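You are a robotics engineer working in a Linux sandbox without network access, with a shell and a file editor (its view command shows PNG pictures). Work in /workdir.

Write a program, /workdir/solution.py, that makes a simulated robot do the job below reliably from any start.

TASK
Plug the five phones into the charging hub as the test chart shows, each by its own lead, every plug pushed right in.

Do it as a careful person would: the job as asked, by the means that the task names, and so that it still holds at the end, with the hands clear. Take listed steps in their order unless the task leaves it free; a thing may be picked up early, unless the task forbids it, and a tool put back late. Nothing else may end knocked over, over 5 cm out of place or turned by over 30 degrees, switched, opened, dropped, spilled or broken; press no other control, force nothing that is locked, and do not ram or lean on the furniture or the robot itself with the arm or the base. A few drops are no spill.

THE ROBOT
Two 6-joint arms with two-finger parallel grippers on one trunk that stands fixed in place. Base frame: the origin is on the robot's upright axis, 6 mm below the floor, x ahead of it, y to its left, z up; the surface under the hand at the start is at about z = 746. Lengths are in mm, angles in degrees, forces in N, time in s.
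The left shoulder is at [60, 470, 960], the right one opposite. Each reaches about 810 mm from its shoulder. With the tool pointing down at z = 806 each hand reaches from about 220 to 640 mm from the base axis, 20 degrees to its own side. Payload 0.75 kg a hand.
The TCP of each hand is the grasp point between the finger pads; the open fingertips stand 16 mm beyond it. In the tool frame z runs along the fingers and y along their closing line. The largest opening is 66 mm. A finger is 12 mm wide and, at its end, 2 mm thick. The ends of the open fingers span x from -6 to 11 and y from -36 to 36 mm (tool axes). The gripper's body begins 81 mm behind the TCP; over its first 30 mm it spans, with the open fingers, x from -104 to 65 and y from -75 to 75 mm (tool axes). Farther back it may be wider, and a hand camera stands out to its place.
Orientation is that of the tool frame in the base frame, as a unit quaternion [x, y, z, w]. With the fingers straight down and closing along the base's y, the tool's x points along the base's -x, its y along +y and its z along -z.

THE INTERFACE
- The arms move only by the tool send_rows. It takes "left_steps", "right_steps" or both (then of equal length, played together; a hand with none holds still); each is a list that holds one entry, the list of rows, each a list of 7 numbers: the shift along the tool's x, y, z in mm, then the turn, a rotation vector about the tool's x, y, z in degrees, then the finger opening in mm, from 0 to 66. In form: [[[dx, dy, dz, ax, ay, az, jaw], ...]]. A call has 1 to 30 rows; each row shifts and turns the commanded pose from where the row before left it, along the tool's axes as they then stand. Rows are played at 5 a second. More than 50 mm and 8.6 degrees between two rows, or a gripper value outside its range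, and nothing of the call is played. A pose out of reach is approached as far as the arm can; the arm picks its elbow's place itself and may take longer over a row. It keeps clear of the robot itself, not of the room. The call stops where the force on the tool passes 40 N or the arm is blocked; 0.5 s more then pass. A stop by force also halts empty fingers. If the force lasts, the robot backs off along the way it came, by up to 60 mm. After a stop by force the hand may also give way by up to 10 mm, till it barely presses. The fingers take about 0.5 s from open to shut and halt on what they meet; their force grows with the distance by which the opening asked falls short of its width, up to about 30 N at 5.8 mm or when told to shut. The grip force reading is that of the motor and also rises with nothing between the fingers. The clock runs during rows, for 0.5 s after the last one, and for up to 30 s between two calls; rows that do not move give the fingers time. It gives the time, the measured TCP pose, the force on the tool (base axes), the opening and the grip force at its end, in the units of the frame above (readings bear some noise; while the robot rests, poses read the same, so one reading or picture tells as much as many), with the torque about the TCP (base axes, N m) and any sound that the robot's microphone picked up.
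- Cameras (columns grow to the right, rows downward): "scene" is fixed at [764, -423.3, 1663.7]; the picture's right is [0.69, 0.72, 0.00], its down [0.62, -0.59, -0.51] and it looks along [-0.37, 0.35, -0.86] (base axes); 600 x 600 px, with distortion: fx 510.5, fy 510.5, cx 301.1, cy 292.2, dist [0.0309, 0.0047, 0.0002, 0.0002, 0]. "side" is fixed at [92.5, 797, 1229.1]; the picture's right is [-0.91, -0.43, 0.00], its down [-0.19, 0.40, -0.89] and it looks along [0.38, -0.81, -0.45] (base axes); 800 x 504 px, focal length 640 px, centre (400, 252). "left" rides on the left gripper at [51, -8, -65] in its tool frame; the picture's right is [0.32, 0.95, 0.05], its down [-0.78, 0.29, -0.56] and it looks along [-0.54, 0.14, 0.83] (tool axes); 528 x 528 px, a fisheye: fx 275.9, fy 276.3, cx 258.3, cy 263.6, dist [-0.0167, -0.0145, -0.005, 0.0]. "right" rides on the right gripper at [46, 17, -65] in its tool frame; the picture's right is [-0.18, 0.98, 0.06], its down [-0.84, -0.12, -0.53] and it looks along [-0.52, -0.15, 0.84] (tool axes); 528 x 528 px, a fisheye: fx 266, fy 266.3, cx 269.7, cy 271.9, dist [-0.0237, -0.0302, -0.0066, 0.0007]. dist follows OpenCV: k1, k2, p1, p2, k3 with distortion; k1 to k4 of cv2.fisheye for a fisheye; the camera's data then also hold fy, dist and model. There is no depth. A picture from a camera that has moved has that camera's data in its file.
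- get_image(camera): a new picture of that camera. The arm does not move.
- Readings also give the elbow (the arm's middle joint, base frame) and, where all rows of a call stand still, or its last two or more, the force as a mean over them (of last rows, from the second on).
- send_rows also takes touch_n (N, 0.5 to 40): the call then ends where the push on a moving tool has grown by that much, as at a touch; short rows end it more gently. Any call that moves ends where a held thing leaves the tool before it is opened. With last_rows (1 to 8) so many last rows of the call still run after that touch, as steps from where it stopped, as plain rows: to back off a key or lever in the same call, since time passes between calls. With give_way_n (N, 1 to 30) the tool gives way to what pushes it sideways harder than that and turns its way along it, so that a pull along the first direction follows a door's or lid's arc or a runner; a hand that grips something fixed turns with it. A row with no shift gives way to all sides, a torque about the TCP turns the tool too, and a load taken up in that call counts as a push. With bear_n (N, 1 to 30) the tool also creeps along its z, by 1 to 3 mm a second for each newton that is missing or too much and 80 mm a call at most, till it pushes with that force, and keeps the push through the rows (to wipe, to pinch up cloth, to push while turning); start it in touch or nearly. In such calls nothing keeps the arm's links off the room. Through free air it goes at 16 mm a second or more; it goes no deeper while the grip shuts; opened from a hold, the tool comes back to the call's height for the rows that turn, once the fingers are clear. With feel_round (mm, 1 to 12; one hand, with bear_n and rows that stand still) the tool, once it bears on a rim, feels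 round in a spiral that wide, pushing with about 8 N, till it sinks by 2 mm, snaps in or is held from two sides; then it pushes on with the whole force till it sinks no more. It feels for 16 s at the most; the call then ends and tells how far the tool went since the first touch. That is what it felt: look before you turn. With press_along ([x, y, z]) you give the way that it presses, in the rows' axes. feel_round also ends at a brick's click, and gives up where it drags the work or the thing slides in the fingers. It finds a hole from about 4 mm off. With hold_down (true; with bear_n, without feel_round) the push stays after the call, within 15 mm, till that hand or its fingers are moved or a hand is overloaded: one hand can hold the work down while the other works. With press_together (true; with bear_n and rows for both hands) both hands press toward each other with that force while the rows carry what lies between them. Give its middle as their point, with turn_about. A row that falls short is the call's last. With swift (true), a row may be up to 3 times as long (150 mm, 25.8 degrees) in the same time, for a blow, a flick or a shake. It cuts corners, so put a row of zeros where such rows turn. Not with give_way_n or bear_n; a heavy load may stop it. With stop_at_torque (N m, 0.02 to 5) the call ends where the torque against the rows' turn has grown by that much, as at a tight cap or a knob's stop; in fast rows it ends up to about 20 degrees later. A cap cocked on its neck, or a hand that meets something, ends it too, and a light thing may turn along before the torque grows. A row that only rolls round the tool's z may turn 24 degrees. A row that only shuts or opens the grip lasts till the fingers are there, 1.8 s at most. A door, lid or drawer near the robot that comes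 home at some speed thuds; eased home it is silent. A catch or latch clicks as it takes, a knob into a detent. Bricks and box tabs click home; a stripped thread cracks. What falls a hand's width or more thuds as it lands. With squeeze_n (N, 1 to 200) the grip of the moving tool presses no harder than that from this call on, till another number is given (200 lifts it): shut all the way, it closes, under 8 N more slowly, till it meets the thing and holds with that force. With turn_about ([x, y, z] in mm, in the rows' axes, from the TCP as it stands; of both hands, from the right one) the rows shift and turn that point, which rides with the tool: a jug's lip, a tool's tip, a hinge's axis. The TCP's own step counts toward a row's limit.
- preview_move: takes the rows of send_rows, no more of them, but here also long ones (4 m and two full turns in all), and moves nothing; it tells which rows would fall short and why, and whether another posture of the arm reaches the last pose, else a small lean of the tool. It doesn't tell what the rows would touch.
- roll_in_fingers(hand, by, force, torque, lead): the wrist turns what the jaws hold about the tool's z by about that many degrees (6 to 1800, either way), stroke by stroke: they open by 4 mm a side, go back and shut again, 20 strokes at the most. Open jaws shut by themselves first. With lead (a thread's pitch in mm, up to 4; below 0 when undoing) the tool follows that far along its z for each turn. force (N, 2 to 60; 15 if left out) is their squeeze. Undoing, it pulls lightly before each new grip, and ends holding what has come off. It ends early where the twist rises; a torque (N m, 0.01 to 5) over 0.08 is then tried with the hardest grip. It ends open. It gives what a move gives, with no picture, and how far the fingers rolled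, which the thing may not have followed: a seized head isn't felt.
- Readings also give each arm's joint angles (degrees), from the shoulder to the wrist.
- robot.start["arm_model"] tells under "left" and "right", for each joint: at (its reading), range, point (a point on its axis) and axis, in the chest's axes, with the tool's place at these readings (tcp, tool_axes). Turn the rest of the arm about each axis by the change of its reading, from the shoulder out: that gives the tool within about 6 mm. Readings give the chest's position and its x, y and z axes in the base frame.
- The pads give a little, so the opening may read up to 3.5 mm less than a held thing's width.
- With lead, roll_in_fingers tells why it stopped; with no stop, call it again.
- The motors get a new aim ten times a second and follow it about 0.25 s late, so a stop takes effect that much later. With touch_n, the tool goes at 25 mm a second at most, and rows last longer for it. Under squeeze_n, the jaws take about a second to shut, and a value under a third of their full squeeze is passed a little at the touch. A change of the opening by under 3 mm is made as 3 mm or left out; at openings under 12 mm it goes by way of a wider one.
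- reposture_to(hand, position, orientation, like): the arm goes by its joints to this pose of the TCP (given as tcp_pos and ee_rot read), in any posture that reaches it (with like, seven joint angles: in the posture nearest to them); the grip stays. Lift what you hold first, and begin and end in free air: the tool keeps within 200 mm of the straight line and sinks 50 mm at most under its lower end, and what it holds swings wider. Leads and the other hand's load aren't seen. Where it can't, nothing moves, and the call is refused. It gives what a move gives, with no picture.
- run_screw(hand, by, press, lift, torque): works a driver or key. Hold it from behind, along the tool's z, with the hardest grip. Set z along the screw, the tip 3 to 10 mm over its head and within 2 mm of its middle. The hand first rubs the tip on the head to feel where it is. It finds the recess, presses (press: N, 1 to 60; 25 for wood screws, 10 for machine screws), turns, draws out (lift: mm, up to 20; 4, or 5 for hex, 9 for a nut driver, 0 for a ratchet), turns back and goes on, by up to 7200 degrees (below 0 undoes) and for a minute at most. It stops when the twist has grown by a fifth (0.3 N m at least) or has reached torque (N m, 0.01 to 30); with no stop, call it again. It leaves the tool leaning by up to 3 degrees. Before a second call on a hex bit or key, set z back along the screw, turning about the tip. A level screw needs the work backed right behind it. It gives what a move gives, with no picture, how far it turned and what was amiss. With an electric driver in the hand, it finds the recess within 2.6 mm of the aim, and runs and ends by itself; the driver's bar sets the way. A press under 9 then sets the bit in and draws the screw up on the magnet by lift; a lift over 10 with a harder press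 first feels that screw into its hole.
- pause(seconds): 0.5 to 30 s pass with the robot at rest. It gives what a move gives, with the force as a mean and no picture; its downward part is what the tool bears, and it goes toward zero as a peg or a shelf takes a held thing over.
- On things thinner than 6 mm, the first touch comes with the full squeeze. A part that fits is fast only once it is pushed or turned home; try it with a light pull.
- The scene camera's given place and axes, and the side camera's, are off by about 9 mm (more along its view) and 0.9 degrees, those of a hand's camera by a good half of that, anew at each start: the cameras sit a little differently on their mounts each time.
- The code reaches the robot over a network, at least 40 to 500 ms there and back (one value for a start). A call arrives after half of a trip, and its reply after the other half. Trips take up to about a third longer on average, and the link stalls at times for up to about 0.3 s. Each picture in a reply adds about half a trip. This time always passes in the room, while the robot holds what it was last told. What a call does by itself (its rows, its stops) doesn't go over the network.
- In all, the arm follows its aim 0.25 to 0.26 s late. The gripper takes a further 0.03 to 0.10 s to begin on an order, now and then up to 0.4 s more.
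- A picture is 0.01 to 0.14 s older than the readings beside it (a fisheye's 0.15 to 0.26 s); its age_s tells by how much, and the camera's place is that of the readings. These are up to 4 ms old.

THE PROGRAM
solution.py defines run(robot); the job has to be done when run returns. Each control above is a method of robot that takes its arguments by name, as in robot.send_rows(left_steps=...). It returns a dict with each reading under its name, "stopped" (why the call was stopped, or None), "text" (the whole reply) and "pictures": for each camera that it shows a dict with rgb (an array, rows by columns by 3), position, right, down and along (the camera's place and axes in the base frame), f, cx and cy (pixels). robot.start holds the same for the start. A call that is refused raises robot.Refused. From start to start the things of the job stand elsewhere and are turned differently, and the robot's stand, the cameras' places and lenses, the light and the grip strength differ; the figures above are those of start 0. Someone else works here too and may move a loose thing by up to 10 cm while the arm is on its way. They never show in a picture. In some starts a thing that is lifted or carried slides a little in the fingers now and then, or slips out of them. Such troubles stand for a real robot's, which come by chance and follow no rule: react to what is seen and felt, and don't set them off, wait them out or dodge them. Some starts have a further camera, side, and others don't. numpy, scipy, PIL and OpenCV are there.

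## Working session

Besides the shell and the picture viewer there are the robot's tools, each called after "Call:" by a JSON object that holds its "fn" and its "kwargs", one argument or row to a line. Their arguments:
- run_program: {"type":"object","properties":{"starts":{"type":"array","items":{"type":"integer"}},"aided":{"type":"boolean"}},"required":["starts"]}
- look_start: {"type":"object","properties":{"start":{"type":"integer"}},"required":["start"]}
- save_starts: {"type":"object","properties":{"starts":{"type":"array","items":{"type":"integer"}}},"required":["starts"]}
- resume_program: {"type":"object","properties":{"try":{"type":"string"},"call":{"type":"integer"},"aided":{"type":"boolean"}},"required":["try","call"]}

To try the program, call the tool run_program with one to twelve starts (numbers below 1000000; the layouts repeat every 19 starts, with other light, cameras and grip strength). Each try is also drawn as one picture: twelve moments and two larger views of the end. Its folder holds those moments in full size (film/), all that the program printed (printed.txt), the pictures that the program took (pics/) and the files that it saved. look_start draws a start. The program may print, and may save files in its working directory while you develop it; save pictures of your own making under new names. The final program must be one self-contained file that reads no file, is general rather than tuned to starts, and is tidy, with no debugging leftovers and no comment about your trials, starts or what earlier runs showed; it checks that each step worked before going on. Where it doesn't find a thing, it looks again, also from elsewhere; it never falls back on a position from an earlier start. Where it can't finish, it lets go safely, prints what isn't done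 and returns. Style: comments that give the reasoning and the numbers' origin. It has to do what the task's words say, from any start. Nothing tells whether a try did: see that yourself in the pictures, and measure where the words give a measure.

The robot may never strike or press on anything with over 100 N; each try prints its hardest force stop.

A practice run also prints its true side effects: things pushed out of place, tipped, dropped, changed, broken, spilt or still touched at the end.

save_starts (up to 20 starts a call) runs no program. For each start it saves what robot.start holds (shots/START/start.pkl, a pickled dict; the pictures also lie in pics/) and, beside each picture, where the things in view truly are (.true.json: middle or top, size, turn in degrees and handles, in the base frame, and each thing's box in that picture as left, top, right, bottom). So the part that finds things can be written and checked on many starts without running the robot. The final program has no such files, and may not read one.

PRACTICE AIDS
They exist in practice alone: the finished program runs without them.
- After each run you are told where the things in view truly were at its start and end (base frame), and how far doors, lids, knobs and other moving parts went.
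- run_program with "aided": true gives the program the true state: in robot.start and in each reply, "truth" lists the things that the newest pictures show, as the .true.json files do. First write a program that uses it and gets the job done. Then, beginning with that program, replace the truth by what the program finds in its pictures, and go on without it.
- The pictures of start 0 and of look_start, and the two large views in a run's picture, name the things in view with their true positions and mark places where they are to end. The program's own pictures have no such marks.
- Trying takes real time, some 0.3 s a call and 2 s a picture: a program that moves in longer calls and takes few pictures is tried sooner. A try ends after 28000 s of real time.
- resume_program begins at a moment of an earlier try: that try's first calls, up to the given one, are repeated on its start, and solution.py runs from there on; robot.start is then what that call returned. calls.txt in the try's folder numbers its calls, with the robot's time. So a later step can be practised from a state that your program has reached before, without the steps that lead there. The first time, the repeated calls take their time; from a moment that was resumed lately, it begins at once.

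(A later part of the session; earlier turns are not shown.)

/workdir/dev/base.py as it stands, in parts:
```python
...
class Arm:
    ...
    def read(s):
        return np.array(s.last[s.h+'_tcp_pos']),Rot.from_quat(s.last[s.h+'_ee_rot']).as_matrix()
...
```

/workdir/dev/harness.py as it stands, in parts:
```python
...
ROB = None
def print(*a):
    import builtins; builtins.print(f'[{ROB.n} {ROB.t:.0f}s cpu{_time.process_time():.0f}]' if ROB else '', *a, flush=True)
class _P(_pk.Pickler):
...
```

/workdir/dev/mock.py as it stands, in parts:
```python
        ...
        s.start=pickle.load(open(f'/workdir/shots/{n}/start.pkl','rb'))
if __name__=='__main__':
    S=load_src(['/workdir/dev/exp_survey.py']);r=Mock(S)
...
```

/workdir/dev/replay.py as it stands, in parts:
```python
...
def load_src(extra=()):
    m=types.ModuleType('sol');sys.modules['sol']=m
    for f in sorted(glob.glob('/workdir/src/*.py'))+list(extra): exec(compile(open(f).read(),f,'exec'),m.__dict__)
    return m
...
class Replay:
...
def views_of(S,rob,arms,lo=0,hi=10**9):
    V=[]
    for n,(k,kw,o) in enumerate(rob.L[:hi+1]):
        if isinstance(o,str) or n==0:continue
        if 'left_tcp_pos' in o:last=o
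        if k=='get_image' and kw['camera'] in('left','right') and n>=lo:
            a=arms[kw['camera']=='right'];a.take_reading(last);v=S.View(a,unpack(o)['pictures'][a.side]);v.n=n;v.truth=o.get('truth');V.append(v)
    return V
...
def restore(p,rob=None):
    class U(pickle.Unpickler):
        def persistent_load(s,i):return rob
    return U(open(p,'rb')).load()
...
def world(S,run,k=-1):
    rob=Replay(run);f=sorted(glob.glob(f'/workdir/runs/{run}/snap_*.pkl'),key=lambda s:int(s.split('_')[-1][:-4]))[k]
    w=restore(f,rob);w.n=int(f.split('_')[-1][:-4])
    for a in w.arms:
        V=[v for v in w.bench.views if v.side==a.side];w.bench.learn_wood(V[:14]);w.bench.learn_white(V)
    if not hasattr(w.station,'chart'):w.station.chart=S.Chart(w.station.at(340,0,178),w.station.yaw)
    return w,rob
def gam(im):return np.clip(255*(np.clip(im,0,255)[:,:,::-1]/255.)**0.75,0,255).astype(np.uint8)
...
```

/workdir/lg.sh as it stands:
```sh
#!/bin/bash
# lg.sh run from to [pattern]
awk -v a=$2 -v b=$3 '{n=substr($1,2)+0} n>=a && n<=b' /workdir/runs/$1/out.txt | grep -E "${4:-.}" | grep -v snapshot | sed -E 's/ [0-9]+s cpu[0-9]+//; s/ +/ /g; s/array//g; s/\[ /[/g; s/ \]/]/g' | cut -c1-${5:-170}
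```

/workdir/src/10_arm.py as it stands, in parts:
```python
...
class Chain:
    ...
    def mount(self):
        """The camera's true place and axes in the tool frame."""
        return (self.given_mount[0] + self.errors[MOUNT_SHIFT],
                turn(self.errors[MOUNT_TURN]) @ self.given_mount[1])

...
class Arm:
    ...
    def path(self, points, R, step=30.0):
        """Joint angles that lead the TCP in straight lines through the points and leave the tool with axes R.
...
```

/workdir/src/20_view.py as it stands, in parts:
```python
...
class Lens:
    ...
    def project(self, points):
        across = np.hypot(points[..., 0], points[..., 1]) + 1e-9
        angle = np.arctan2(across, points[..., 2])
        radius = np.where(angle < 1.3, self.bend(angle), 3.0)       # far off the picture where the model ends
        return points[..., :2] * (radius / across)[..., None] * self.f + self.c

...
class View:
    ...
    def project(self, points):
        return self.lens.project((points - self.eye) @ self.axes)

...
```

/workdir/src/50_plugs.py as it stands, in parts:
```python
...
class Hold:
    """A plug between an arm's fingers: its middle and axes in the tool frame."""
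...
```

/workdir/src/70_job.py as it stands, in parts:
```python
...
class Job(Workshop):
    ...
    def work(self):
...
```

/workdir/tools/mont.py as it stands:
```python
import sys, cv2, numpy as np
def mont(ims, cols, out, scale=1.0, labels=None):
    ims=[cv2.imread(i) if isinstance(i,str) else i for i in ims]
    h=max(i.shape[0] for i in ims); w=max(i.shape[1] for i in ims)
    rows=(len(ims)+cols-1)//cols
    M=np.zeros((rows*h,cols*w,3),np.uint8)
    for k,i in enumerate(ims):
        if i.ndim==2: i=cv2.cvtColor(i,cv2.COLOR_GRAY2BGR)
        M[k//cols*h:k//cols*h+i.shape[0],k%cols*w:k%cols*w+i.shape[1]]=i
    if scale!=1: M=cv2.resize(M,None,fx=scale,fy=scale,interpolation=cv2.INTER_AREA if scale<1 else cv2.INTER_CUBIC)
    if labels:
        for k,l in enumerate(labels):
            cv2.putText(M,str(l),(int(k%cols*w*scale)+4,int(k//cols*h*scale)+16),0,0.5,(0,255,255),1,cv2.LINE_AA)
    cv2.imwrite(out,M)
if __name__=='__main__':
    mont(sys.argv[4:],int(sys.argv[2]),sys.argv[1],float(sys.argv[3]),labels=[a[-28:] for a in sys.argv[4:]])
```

View /workdir/v/a.png

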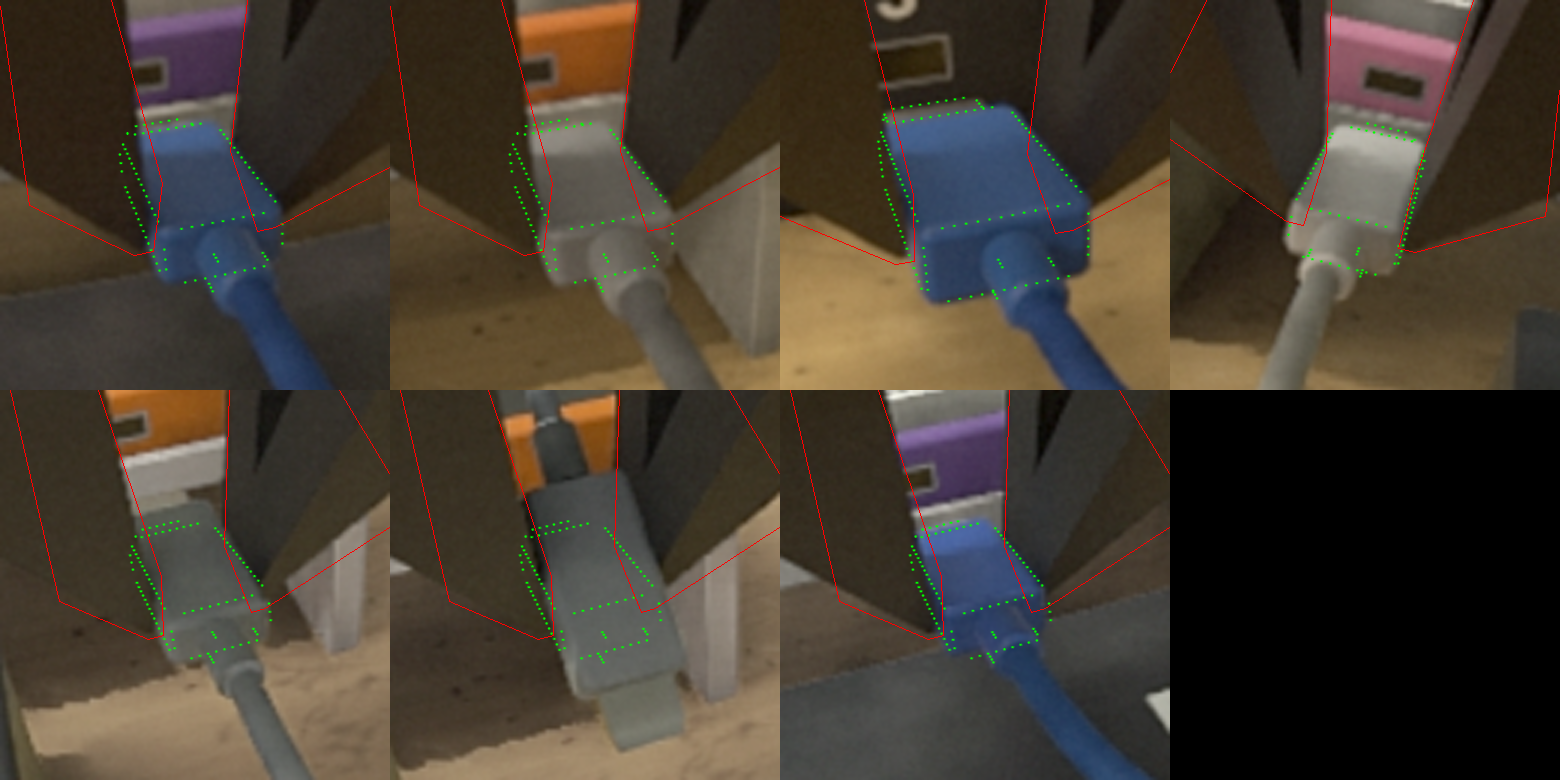

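```bash
cd /workdir/dev && ls *.pkl /tmp/*.pkl 2>/dev/null; grep -l measured t*.py; cat >> harness.py <<'E'
_measured = Hold.measured
def _logged(self, view, *a, **k):
    out = _measured(self, view, *a, **k)
    with open('fits.pkl', 'ab') as f:
        _P(f).dump(dict(n=ROB.n, shape=self.shape, centre=self.centre, axes=self.axes, args=a, out=(out[0].centre, out[0].axes, out[1]), q=view.q, side=view.side, by=_sys._getframe(1).f_code.co_name))
    return out
Hold.measured = _logged
E
cat > t26.py <<'E'
from replay import *
S=load_src(); S.snapshot=lambda o:None; S.print=lambda *a:None
run=sys.argv[1]
rob=Replay(run);f=sorted(glob.glob(f'/workdir/runs/{run}/snap_*.pkl'),key=lambda s:int(s.split('_')[-1][:-4]))[0]
w=restore(f,rob);rob.n=int(f.split('_')[-1][:-4])
m=S.Hold.measured;F=open(f'/workdir/runs/{run}/fits.pkl','wb')
def logged(self,view,*a):
    out=m(self,view,*a)
    pickle.dump(dict(n=rob.n,shape=self.shape,centre=self.centre,axes=self.axes,args=a,out=(out[0].centre,out[0].axes,out[1]),q=view.q,side=view.side,by=sys._getframe(1).f_code.co_name),F);return out
S.Hold.measured=logged
try:w.work()
except End as e:print(e)
print(rob.n)
E
python3 t26.py 021_start21 & python3 t26.py 021_start23; wait; cd ..; ./lg.sh 021_start21 0 900 "fit|gap |====" 110 | tail -20; ./lg.sh 021_start23 0 900 "fit|gap |====" 110
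```

```text
/tmp/021_start19.pkl
/tmp/021_start29.pkl
t16.py
608
825
[774] fit [2.44, 2.65, 2.66, 1.5] [-0.55 0.55 -0.04] [0.27 -3.74 3.2]
[787] fit [2.72, 2.71, 2.71, 2.71] [-0.37 -0.11 0.13] [3.53 1.18 0.16]
[806] fit [1.97, 1.96, 1.95, 1.97] [-0.18 0.74 0.17] [-4.1 1.8 -0.04]
[806] gap the wide grey plug [0.11 -0.72 0.]
[808] fit [3.9, 3.9, 3.9, 3.9] [-0.18 0.7 0.91] [-4.47 0.91 -0.19]
[808] gap the wide yellow plug [-0.21 -0.56 0.]
[810] fit [0.07, 0.13, 0.08, 0.19] [2.21 0.74 -5.49] [-4.85 -0.33 -0.8]
[812] fit [-0.79, -0.69, -0.69, -0.69] [0.02 0.31 0.14] [0.13 1.62 -2.91]
[814] fit [2.52, 2.58, 2.57, 2.55] [1.99 0.23 -4.22] [-6.8 -1.58 -0.67]
[814] gap the wide blue plug [-0.7 -1.47 0.]
[816] fit [4.08, 4.08, 4.08, 4.08] [0.44 0.37 0.94] [-0.33 -1.11 -0.85]
[816] gap the slim yellow plug [-1.04 -0.35 0.]
[819] fit [4.16, 4.16, 4.3, 4.16] [-0.18 0.32 0.49] [0.58 2.42 0.33]
[819] gap the wide white plug [-0.02 -0.35 0.]
[821] fit [2.95, 2.95, 2.95, 2.95] [-0.4 0.45 0.13] [0.46 0.87 -0.92]
[821] gap the slim red plug [0.35 -0.45 0.]
[823] fit [2.71, 2.71, 2.71, 2.71] [-0.24 0.59 -0.13] [-0.05 1.63 -0.15]
[823] gap the wide red plug [0.3 -0.58 0.]
[825] fit [4.34, 4.31, 4.46, 4.34] [1.74 0.97 1.] [1.19 -18.5 -0.89]
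[825] gap the slim white plug [-2.18 -1.04 0.]
[105] ===== the wide blue plug
[135] fit [3.76, 3.76, 3.76, 3.76] [0.77 0.19 0.] [-0.41 1.08 -1.74]
[152] ===== the slim blue plug
[166] fit [2.52, 2.43, 2.42, 2.43] [0.66 0.44 0.09] [0.36 -2.69 -0.11]
[179] ===== the slim yellow plug
[209] fit [2.0, 2.0, 2.0, 1.97] [0.52 0.2 0.31] [1.91 0.9 -0.63]
[227] ===== the wide yellow plug
[262] fit [3.79, 3.79, 3.79, 3.96] [-0.15 0.41 0.5] [-0.25 0.61 -0.77]
[274] ===== the slim white plug
[286] fit [4.21, 4.16, 4.26, 3.67] [-1.08 0.02 0.58] [-1.73 -0.24 0.02]
[297] ===== the wide white plug
[311] fit [4.89, 4.92, 4.91, 4.97] [0.87 0.25 -0.19] [-0.16 -2.41 0.08]
[331] ===== the wide grey plug
[361] fit [2.59, 2.59, 2.58, 2.59] [1.21 -0.06 -0.74] [0.39 -1.76 0.52]
[370] fit [2.16, 2.11, 2.11, 0.29] [-0.69 0.4 0.92] [-1.2 2.85 -1.24]
[386] ===== the slim grey plug
[400] fit [0.72, 0.72, 0.33, 0.72] [-1. 0.61 0.6] [-3.07 -1.1 -0.16]
[407] ===== the slim grey plug
[419] fit [2.19, 2.34, 2.21, 2.35] [1.64 0.6 2.3] [0.29 -5.77 1.22]
[443] fit [-0.19, 0.38, 0.18, -0.07] [-13.98 -0.08 -1.57] [0.19 -1.01 -3.41]
[450] ===== the slim red plug
[463] fit [3.12, 3.03, 3.07, 3.05] [0.43 0.13 0.01] [0.26 -4.22 0.33]
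[475] ===== the wide red plug
[493] fit [3.79, 3.79, 3.79, 3.79] [0.81 0.25 -0.25] [-0.29 -1.25 0.24]
[508] ===== the slim grey plug
[523] fit [-1.03, -0.13, -0.39, -0.16] [6.41 0.55 -0.22] [-1.68 11.64 -1.89]
[533] fit [-1.2, 2.49, -0.32, -0.09] [10.76 -0.26 6.27] [-1.58 17.45 -2.73]
[548] fit [2.27, 2.42, 3.06, 2.05] [-0.77 -0.23 -2.4] [-0.32 1.95 -5.14]
[561] fit [4.3, 4.26, 3.78, 3.34] [-4.61 0.73 -2.52] [-1.82 2.54 -6.68]
[576] fit [4.53, 4.51, 4.52, 4.64] [-0.34 0.02 -2.13] [0.08 29.36 1.83]
[579] ===== the slim grey plug
[590] fit [1.51, 1.28, 1.41, 2.13] [-4.04 0.52 -7.9] [0.79 36.64 -0.2]
[590] gap the wide grey plug [6.79 -1.5 0.]
[592] fit [3.25, 3.35, 3.35, 3.35] [-0.12 0.8 0.15] [-2.96 9.83 -1.51]
[592] gap the slim blue plug [0.05 -0.78 0.]
[594] fit [3.7, 3.71, 3.71, 3.7] [0.24 0.4 0.44] [-3.23 1.45 0.49]
[594] gap the wide yellow plug [-0.43 -0.32 0.]
[596] fit [4.42, 4.4, 4.41, 4.42] [-0.39 -0.37 1.23] [-4.88 0.05 -0.09]
[596] gap the slim yellow plug [-0.41 0.56 0.]
[598] fit [2.47, 2.47, 2.43, 2.34] [0.24 -0.02 -0.06] [-3.82 1.01 1.97]
[598] gap the wide blue plug [-0.22 0.01 0.]
[602] fit [4.47, 4.49, 4.49, 3.92] [-0.51 0.32 0.87] [1.33 -0.05 -0.32]
[602] gap the wide white plug [-0.08 -0.39 0.]
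[604] fit [3.29, 3.29, 3.35, 3.29] [-0.8 -0. 1.12] [0.89 -0.28 0.1]
[604] gap the slim red plug [-0.3 -0.06 0.]
[606] fit [0.25, 0.97, 0.06, 1.8] [-10.45 0.81 -0.64] [1.79 42.21 1.49]
[606] gap the wide red plug [10.68 -0.77 0.]
[608] fit [5.19, 5.13, 5.17, 5.19] [0.59 -0.85 -0.01] [0.1 0.26 0.87]
[608] gap the slim white plug [-0.59 0.85 0.]
```

```bash
cd /workdir/dev && cat t16.py; cat > fits.py <<'E'
from replay import *
def load_fits(S,run):
    w,rob=world(S,run,0);out=[]
    class U(pickle.Unpickler):
        def persistent_load(s,i):return None
    p=f'/workdir/runs/{run}/fits.pkl'
    if not os.path.exists(p):return []
    f=open(p,'rb');V={v.n:v for v in views_of(S,rob,w.arms,w.n)}
    while True:
        try:d=U(f).load()
        except EOFError:break
        d['view']=V[d['n']];d['hold']=S.Hold(w.arms[d['side']=='right'],d['shape'],d['centre'],d['axes']);d['run']=run;d['w']=w
        d['lab']=f"{run.replace('start','')}:{d['n']}"
        # outcome: a snap before the next picture
        d['snap']=None
        for m in range(d['n']+1,len(rob.L)):
            k,kw,o=rob.L[m]
            if k=='get_image':break
            if not isinstance(o,str) and 'snap' in o['text']:d['snap']=m;break
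        out.append(d)
    return out
if __name__=='__main__':
    S=load_src();ims=[];lab=[]
    for run in sys.argv[2:]:
        for d in load_fits(S,run):
            if d['by']==sys.argv[1]:
                v=d['view'];eye,ax=v.chain.mount();c=v.lens.project((d['centre']-eye)@ax).round().astype(int);h=55
                im=v.rgb[c[1]-h:c[1]+h,c[0]-h:c[0]+h];ims.append(cv2.rotate(gam(im*1.3),cv2.ROTATE_180));lab.append(d['lab']+('+' if d['snap'] else ''))
    mont(ims,10,'/workdir/v/a.png',1.4,lab)
E
python3 fits.py insert 021_start21 021_start23
```

```text
from replay import *
import time
S=load_src();ims=[]
rob=Replay('014_start7');arms,bench,P,T=restore('/workdir/runs/014_start7/snap_89.pkl',rob)
bench.learn_wood(bench.views[:14]);bench.learn_white(bench.views[:14])
for run,ns,k,lean in [('008_start7',(8,10,12),0,30),('014_start7',(5,12),0,30),('016_start7',(7,11),1,35)]:
    rob=Replay(run);shape=S.Shape(P[5*k:5*k+5])
    for v in views_of(S,rob,arms):
        if v.n in ns:
            h=S.Job.grasp(None,arms[0],shape,np.zeros(3),0,lean)[2];t=time.time();h,c=h.measured(v,"red");print(time.time()-t,h.tip);ims.append(overlay(S,h,v))
mont(ims,4,'/workdir/v/a.png',1,None)
```

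View /workdir/v/a.png

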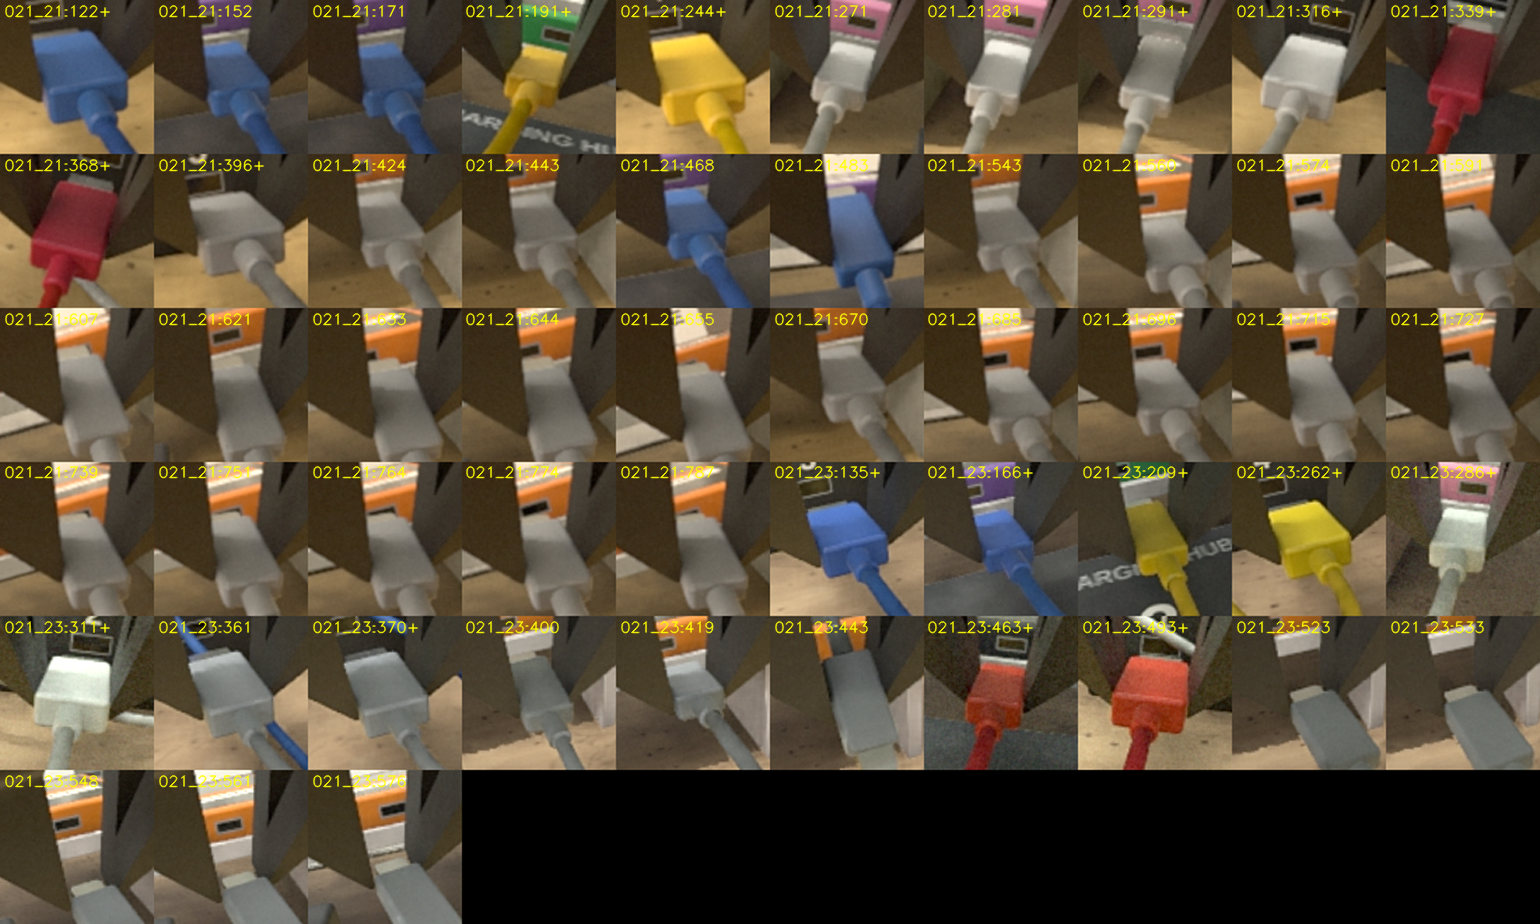

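```bash
cd /workdir; ./lg.sh 021_start23 361 443 "push|lined|NOTE|pick|ROBOT" 120; ./lg.sh 021_start23 508 528 . 160;  ./lg.sh 021_start21 265 300 . 120
```

```text
[363] lined [-4.13 -0.35 -0.36]
[364] push 0 [-1.79 0.82 -2.58] [-4.8 -3.31 1.4] 15.8
[365] push 3 [-1.51 0.23 -2.98] [-9.6 -3.42 2.3] 15.8
[366] push 6 [-0.55 0.9 -3.04] [-13.06 -2.63 2.6] 15.8
[367] push 9 [0.47 -5.23 -5.41] [-16.49 -5.46 2.4] 15.8
[367] NOTE missed the wide grey plug (0, 0) [0.47 -5.23 -5.41]
[372] lined [-2.94 -0.7 -0.89]
[374] lined [-2.87 -0.32 0.78]
[376] lined [-2.38 -0.03 -0.22]
[377] push 0 [1.29 0.32 -0.49] [-4.49 -3.39 1.6] 15.8
[378] push 3 [2.09 0.25 -0.5] [-5.27 -2.24 1.2] 15.8
[379] push 6 [4.15 -0.27 -0.52] [-7.53 -1.28 0.3] 15.8
[380] push 9 [5.8 -0.27 -0.3] [-9.66 -1.01 0.3] 15.8
[381] ROBOT: ['heard: snap']
[381] push 12 [8.87 -0.36 -0.46] [-10.95 0.51 -1.3] 15.8
[382] push 15 [9.79 -0.63 -0.47] [-13.37 -0.85 0.4] 15.8
[383] push 18 [9.88 -0.62 -0.59] [-20.56 -1.3 2.7] 15.8
[393] pick right gaps 6.0 6.0 hue [1. 1.] z [0.33 -0. -0.95] q [16. 40. 86. -22. 46. 74.]
[402] NOTE put down the slim grey plug [390. -300. 750.47] -25 0 1.0
[412] pick right gaps 6.0 6.0 hue [1. 1.] z [0.52 0. -0.86] q [44. 29. 114. -38. 51. 131.]
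[421] lined [-2.03 -0.86 -1.41]
[423] lined [-3.62 -1.05 -1.68]
[425] lined [-2.64 0.49 0.75]
[426] push 0 [1.53 -0.13 0.] [-4.52 -3. 0.3] 11.5
[427] push 3 [2.04 0.36 -0.36] [-8.32 -1.44 1.9] 11.5
[428] push 6 [2.12 0.34 -0.39] [-12.95 -2.74 1.] 11.5
[429] push 9 [2.45 1.08 -0.36] [-14.29 -0.62 1.4] 11.5
[430] push 12 [2.64 1.14 -0.47] [-18.42 -1.89 3.7] 11.5
[431] push 15 [2.89 1.11 -0.33] [-20.79 -3.95 6.] 11.5
[432] push 18 [3.28 1.11 -0.45] [-23.14 -3.29 6.2] 11.5
[433] push 21 [3.96 0.7 0.1] [-27.27 -1.36 4.2] 11.5
[434] push 24 [5.72 0.93 0.96] [-25.05 -1.51 3.7] 11.5
[435] push 27 [53.71 -43.39 15.01] [-2.2 -3.25 -0.3] 11.5
[435] NOTE missed the slim grey plug (0, 0) [53.71 -43.39 15.01]
[437] push -4 [50.46 -43.2 11.85] [-0.83 -1.16 2.6] 11.5
[438] push -8 [49.5 -40.98 11.47] [4.56 0.79 3.1] 11.5
[439] push -12 [47.49 -40.71 11.65] [6.08 0.49 5.7] 11.5
[440] push -17 [40.92 -40.8 11.2] [8.96 -2.13 6.9] 11.5
[441] push -23 [28.6 -35.35 10.79] [7.46 -2.32 10.2] 11.2
[508] ===== the slim grey plug
[512] spot True [(0.74, 0.86, 1.06, 419.0, -265.0, 139)]
[515] pick right gaps 6.0 6.0 hue [1. 1.] z [0.33 0. -0.95] q [21. 34. 98. 21. 59. -129.]
[517] above [-1.13 1.36 11.23]
[519] shut [0.7 0.23 -0.55] 11.5 12.3
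[523] fit [-1.03, -0.13, -0.39, -0.16] [6.41 0.55 -0.22] [-1.68 11.64 -1.89]
[525] lined [-2.03 -0.04 -0.5]
[526] push 0 [2.4 -0.26 0.34] [-1.75 -0.81 1.2] 11.2
[527] push 3 [7.14 -3.83 0.91] [-3.19 -1.81 0.6] 11.2
[528] push 6 [13.34 -7.61 3.4] [-3.37 -0.62 0.7] 11.2
[528] NOTE missed the slim grey plug (0, 0) [13.34 -7.61 3.4]
[266] above [-0.44 0.79 10.6]
[268] shut [0.63 -0.71 0.5] 11.3 12.2
[271] fit [3.69, 3.64, 3.64, 2.8] [0.16 0.13 0.87] [-1.42 -1.46 -0.06]
[273] lined [-2.06 -0.5 -0.06]
[274] push 0 [-0.49 -0.36 -0.91] [-3.91 4.39 -0.6] 11.3
[275] push 3 [0.42 -0.47 -0.39] [-5.79 1.29 -0.2] 11.3
[276] push 6 [0.54 -0.43 -0.58] [-9.46 3.43 1.] 11.3
[277] push 9 [0.57 -0.19 -0.64] [-15.06 2.98 1.2] 11.3
[278] push 12 [0.78 -0.28 -0.72] [-18.35 2.36 3.5] 11.3
[278] NOTE missed the slim white plug (0, 0) [0.78 -0.28 -0.72]
[281] fit [3.96, 3.95, 3.96, 3.68] [0.18 0.04 0.] [-0.09 -6.32 -0.65]
[283] lined [-2.87 -0.31 -0.03]
[284] push 0 [0.37 -0.42 -0.59] [-4.17 3.11 0.3] 11.3
[285] push 3 [0.67 -0.2 -0.59] [-8.46 3.41 1.1] 11.3
[286] push 6 [0.69 -0.09 -0.58] [-10.98 1.69 0.7] 11.3
[287] push 9 [0.8 -0.14 -0.69] [-16.98 3.71 3.1] 11.3
[288] push 12 [1.18 -0.03 -1.39] [-19.07 3.05 1.8] 11.3
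[288] NOTE missed the slim white plug (0, 0) [1.18 -0.03 -1.39]
[291] fit [2.74, 2.69, 2.73, 2.59] [-0.2 -0.11 1.23] [0.18 -2.56 0.06]
[293] lined [-2.89 0.08 1.07]
[294] push 0 [0.08 -1.38 0.93] [-5.78 4.81 3.] 11.3
[295] push 3 [0.4 -0.85 0.82] [-7.27 3.27 1.6] 11.3
[296] push 6 [0.82 -0.36 0.81] [-11.16 5.24 1.3] 11.3
[297] push 9 [4.66 0.34 0.97] [-11.12 3.02 -0.4] 11.3
[298] ROBOT: ['heard: snap']
[298] push 12 [6.34 0.71 0.95] [-15.66 3.86 0.6] 11.3
[299] push 15 [6.42 0.66 0.94] [-18.8 2.82 2.1] 11.3
```

```bash
cd /workdir; grep -l feel_round dev/*.py; python3 - <<'E'
import re,glob
for d in sorted(glob.glob('/workdir/runs/021_*')):
    L=open(d+'/out.txt').read().split('\n');cur=[];name=''
    for l in L:
        if '=====' in l:name=l.split('the ')[1][:-5]
        m=re.search(r'push (-?\d+) \[ *(\S+)',l)
        if 'heard: snap' in l:cur.append('*')
        if m and int(m[1])>=0:cur.append(f'{float(m[2]):.1f}')
        elif cur and 'snap' not in l.replace('snapshot',''):
            if '*' in cur:print(d[-2:],name,' '.join(cur))
            cur=[]
E
```

```text
21 wide blue 0.9 1.8 3.7 5.0 7.5 * 9.9 9.9
21 slim yellow -0.3 0.6 0.7 4.5 * 7.2 7.1
21 wide yellow 0.4 0.4 2.7 4.1 4.6 7.8 * 9.7 9.8
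21 slim white 0.1 0.4 0.8 4.7 * 6.3 6.4
21 wide white 0.9 2.2 2.6 4.8 * 8.9 9.0
21 slim red 0.8 1.0 1.1 3.4 * 6.2 6.4
21 wide red 0.9 2.2 2.9 5.0 * 9.0 9.1
21 wide grey 2.0 3.2 4.5 4.8 6.8 * 11.3 11.5
23 wide blue 1.3 2.5 3.4 5.4 * 9.8 10.1
23 slim blue 0.8 2.2 3.0 5.1 * 8.3 8.5
23 slim yellow 0.2 1.7 2.5 4.2 * 7.2 8.0 8.5
23 wide yellow 0.3 1.3 2.5 3.8 7.1 * 9.4 9.5
23 slim white -0.2 -0.1 -0.1 2.3 * 5.7 6.0
23 wide white 0.8 1.2 4.0 5.1 6.6 * 9.9 10.1
23 wide grey 1.3 2.1 4.2 5.8 * 8.9 9.8 9.9
23 slim red 1.4 2.6 2.9 4.8 * 7.2 8.9 9.1
23 wide red 1.5 2.7 3.9 6.0 * 10.2 10.6
```

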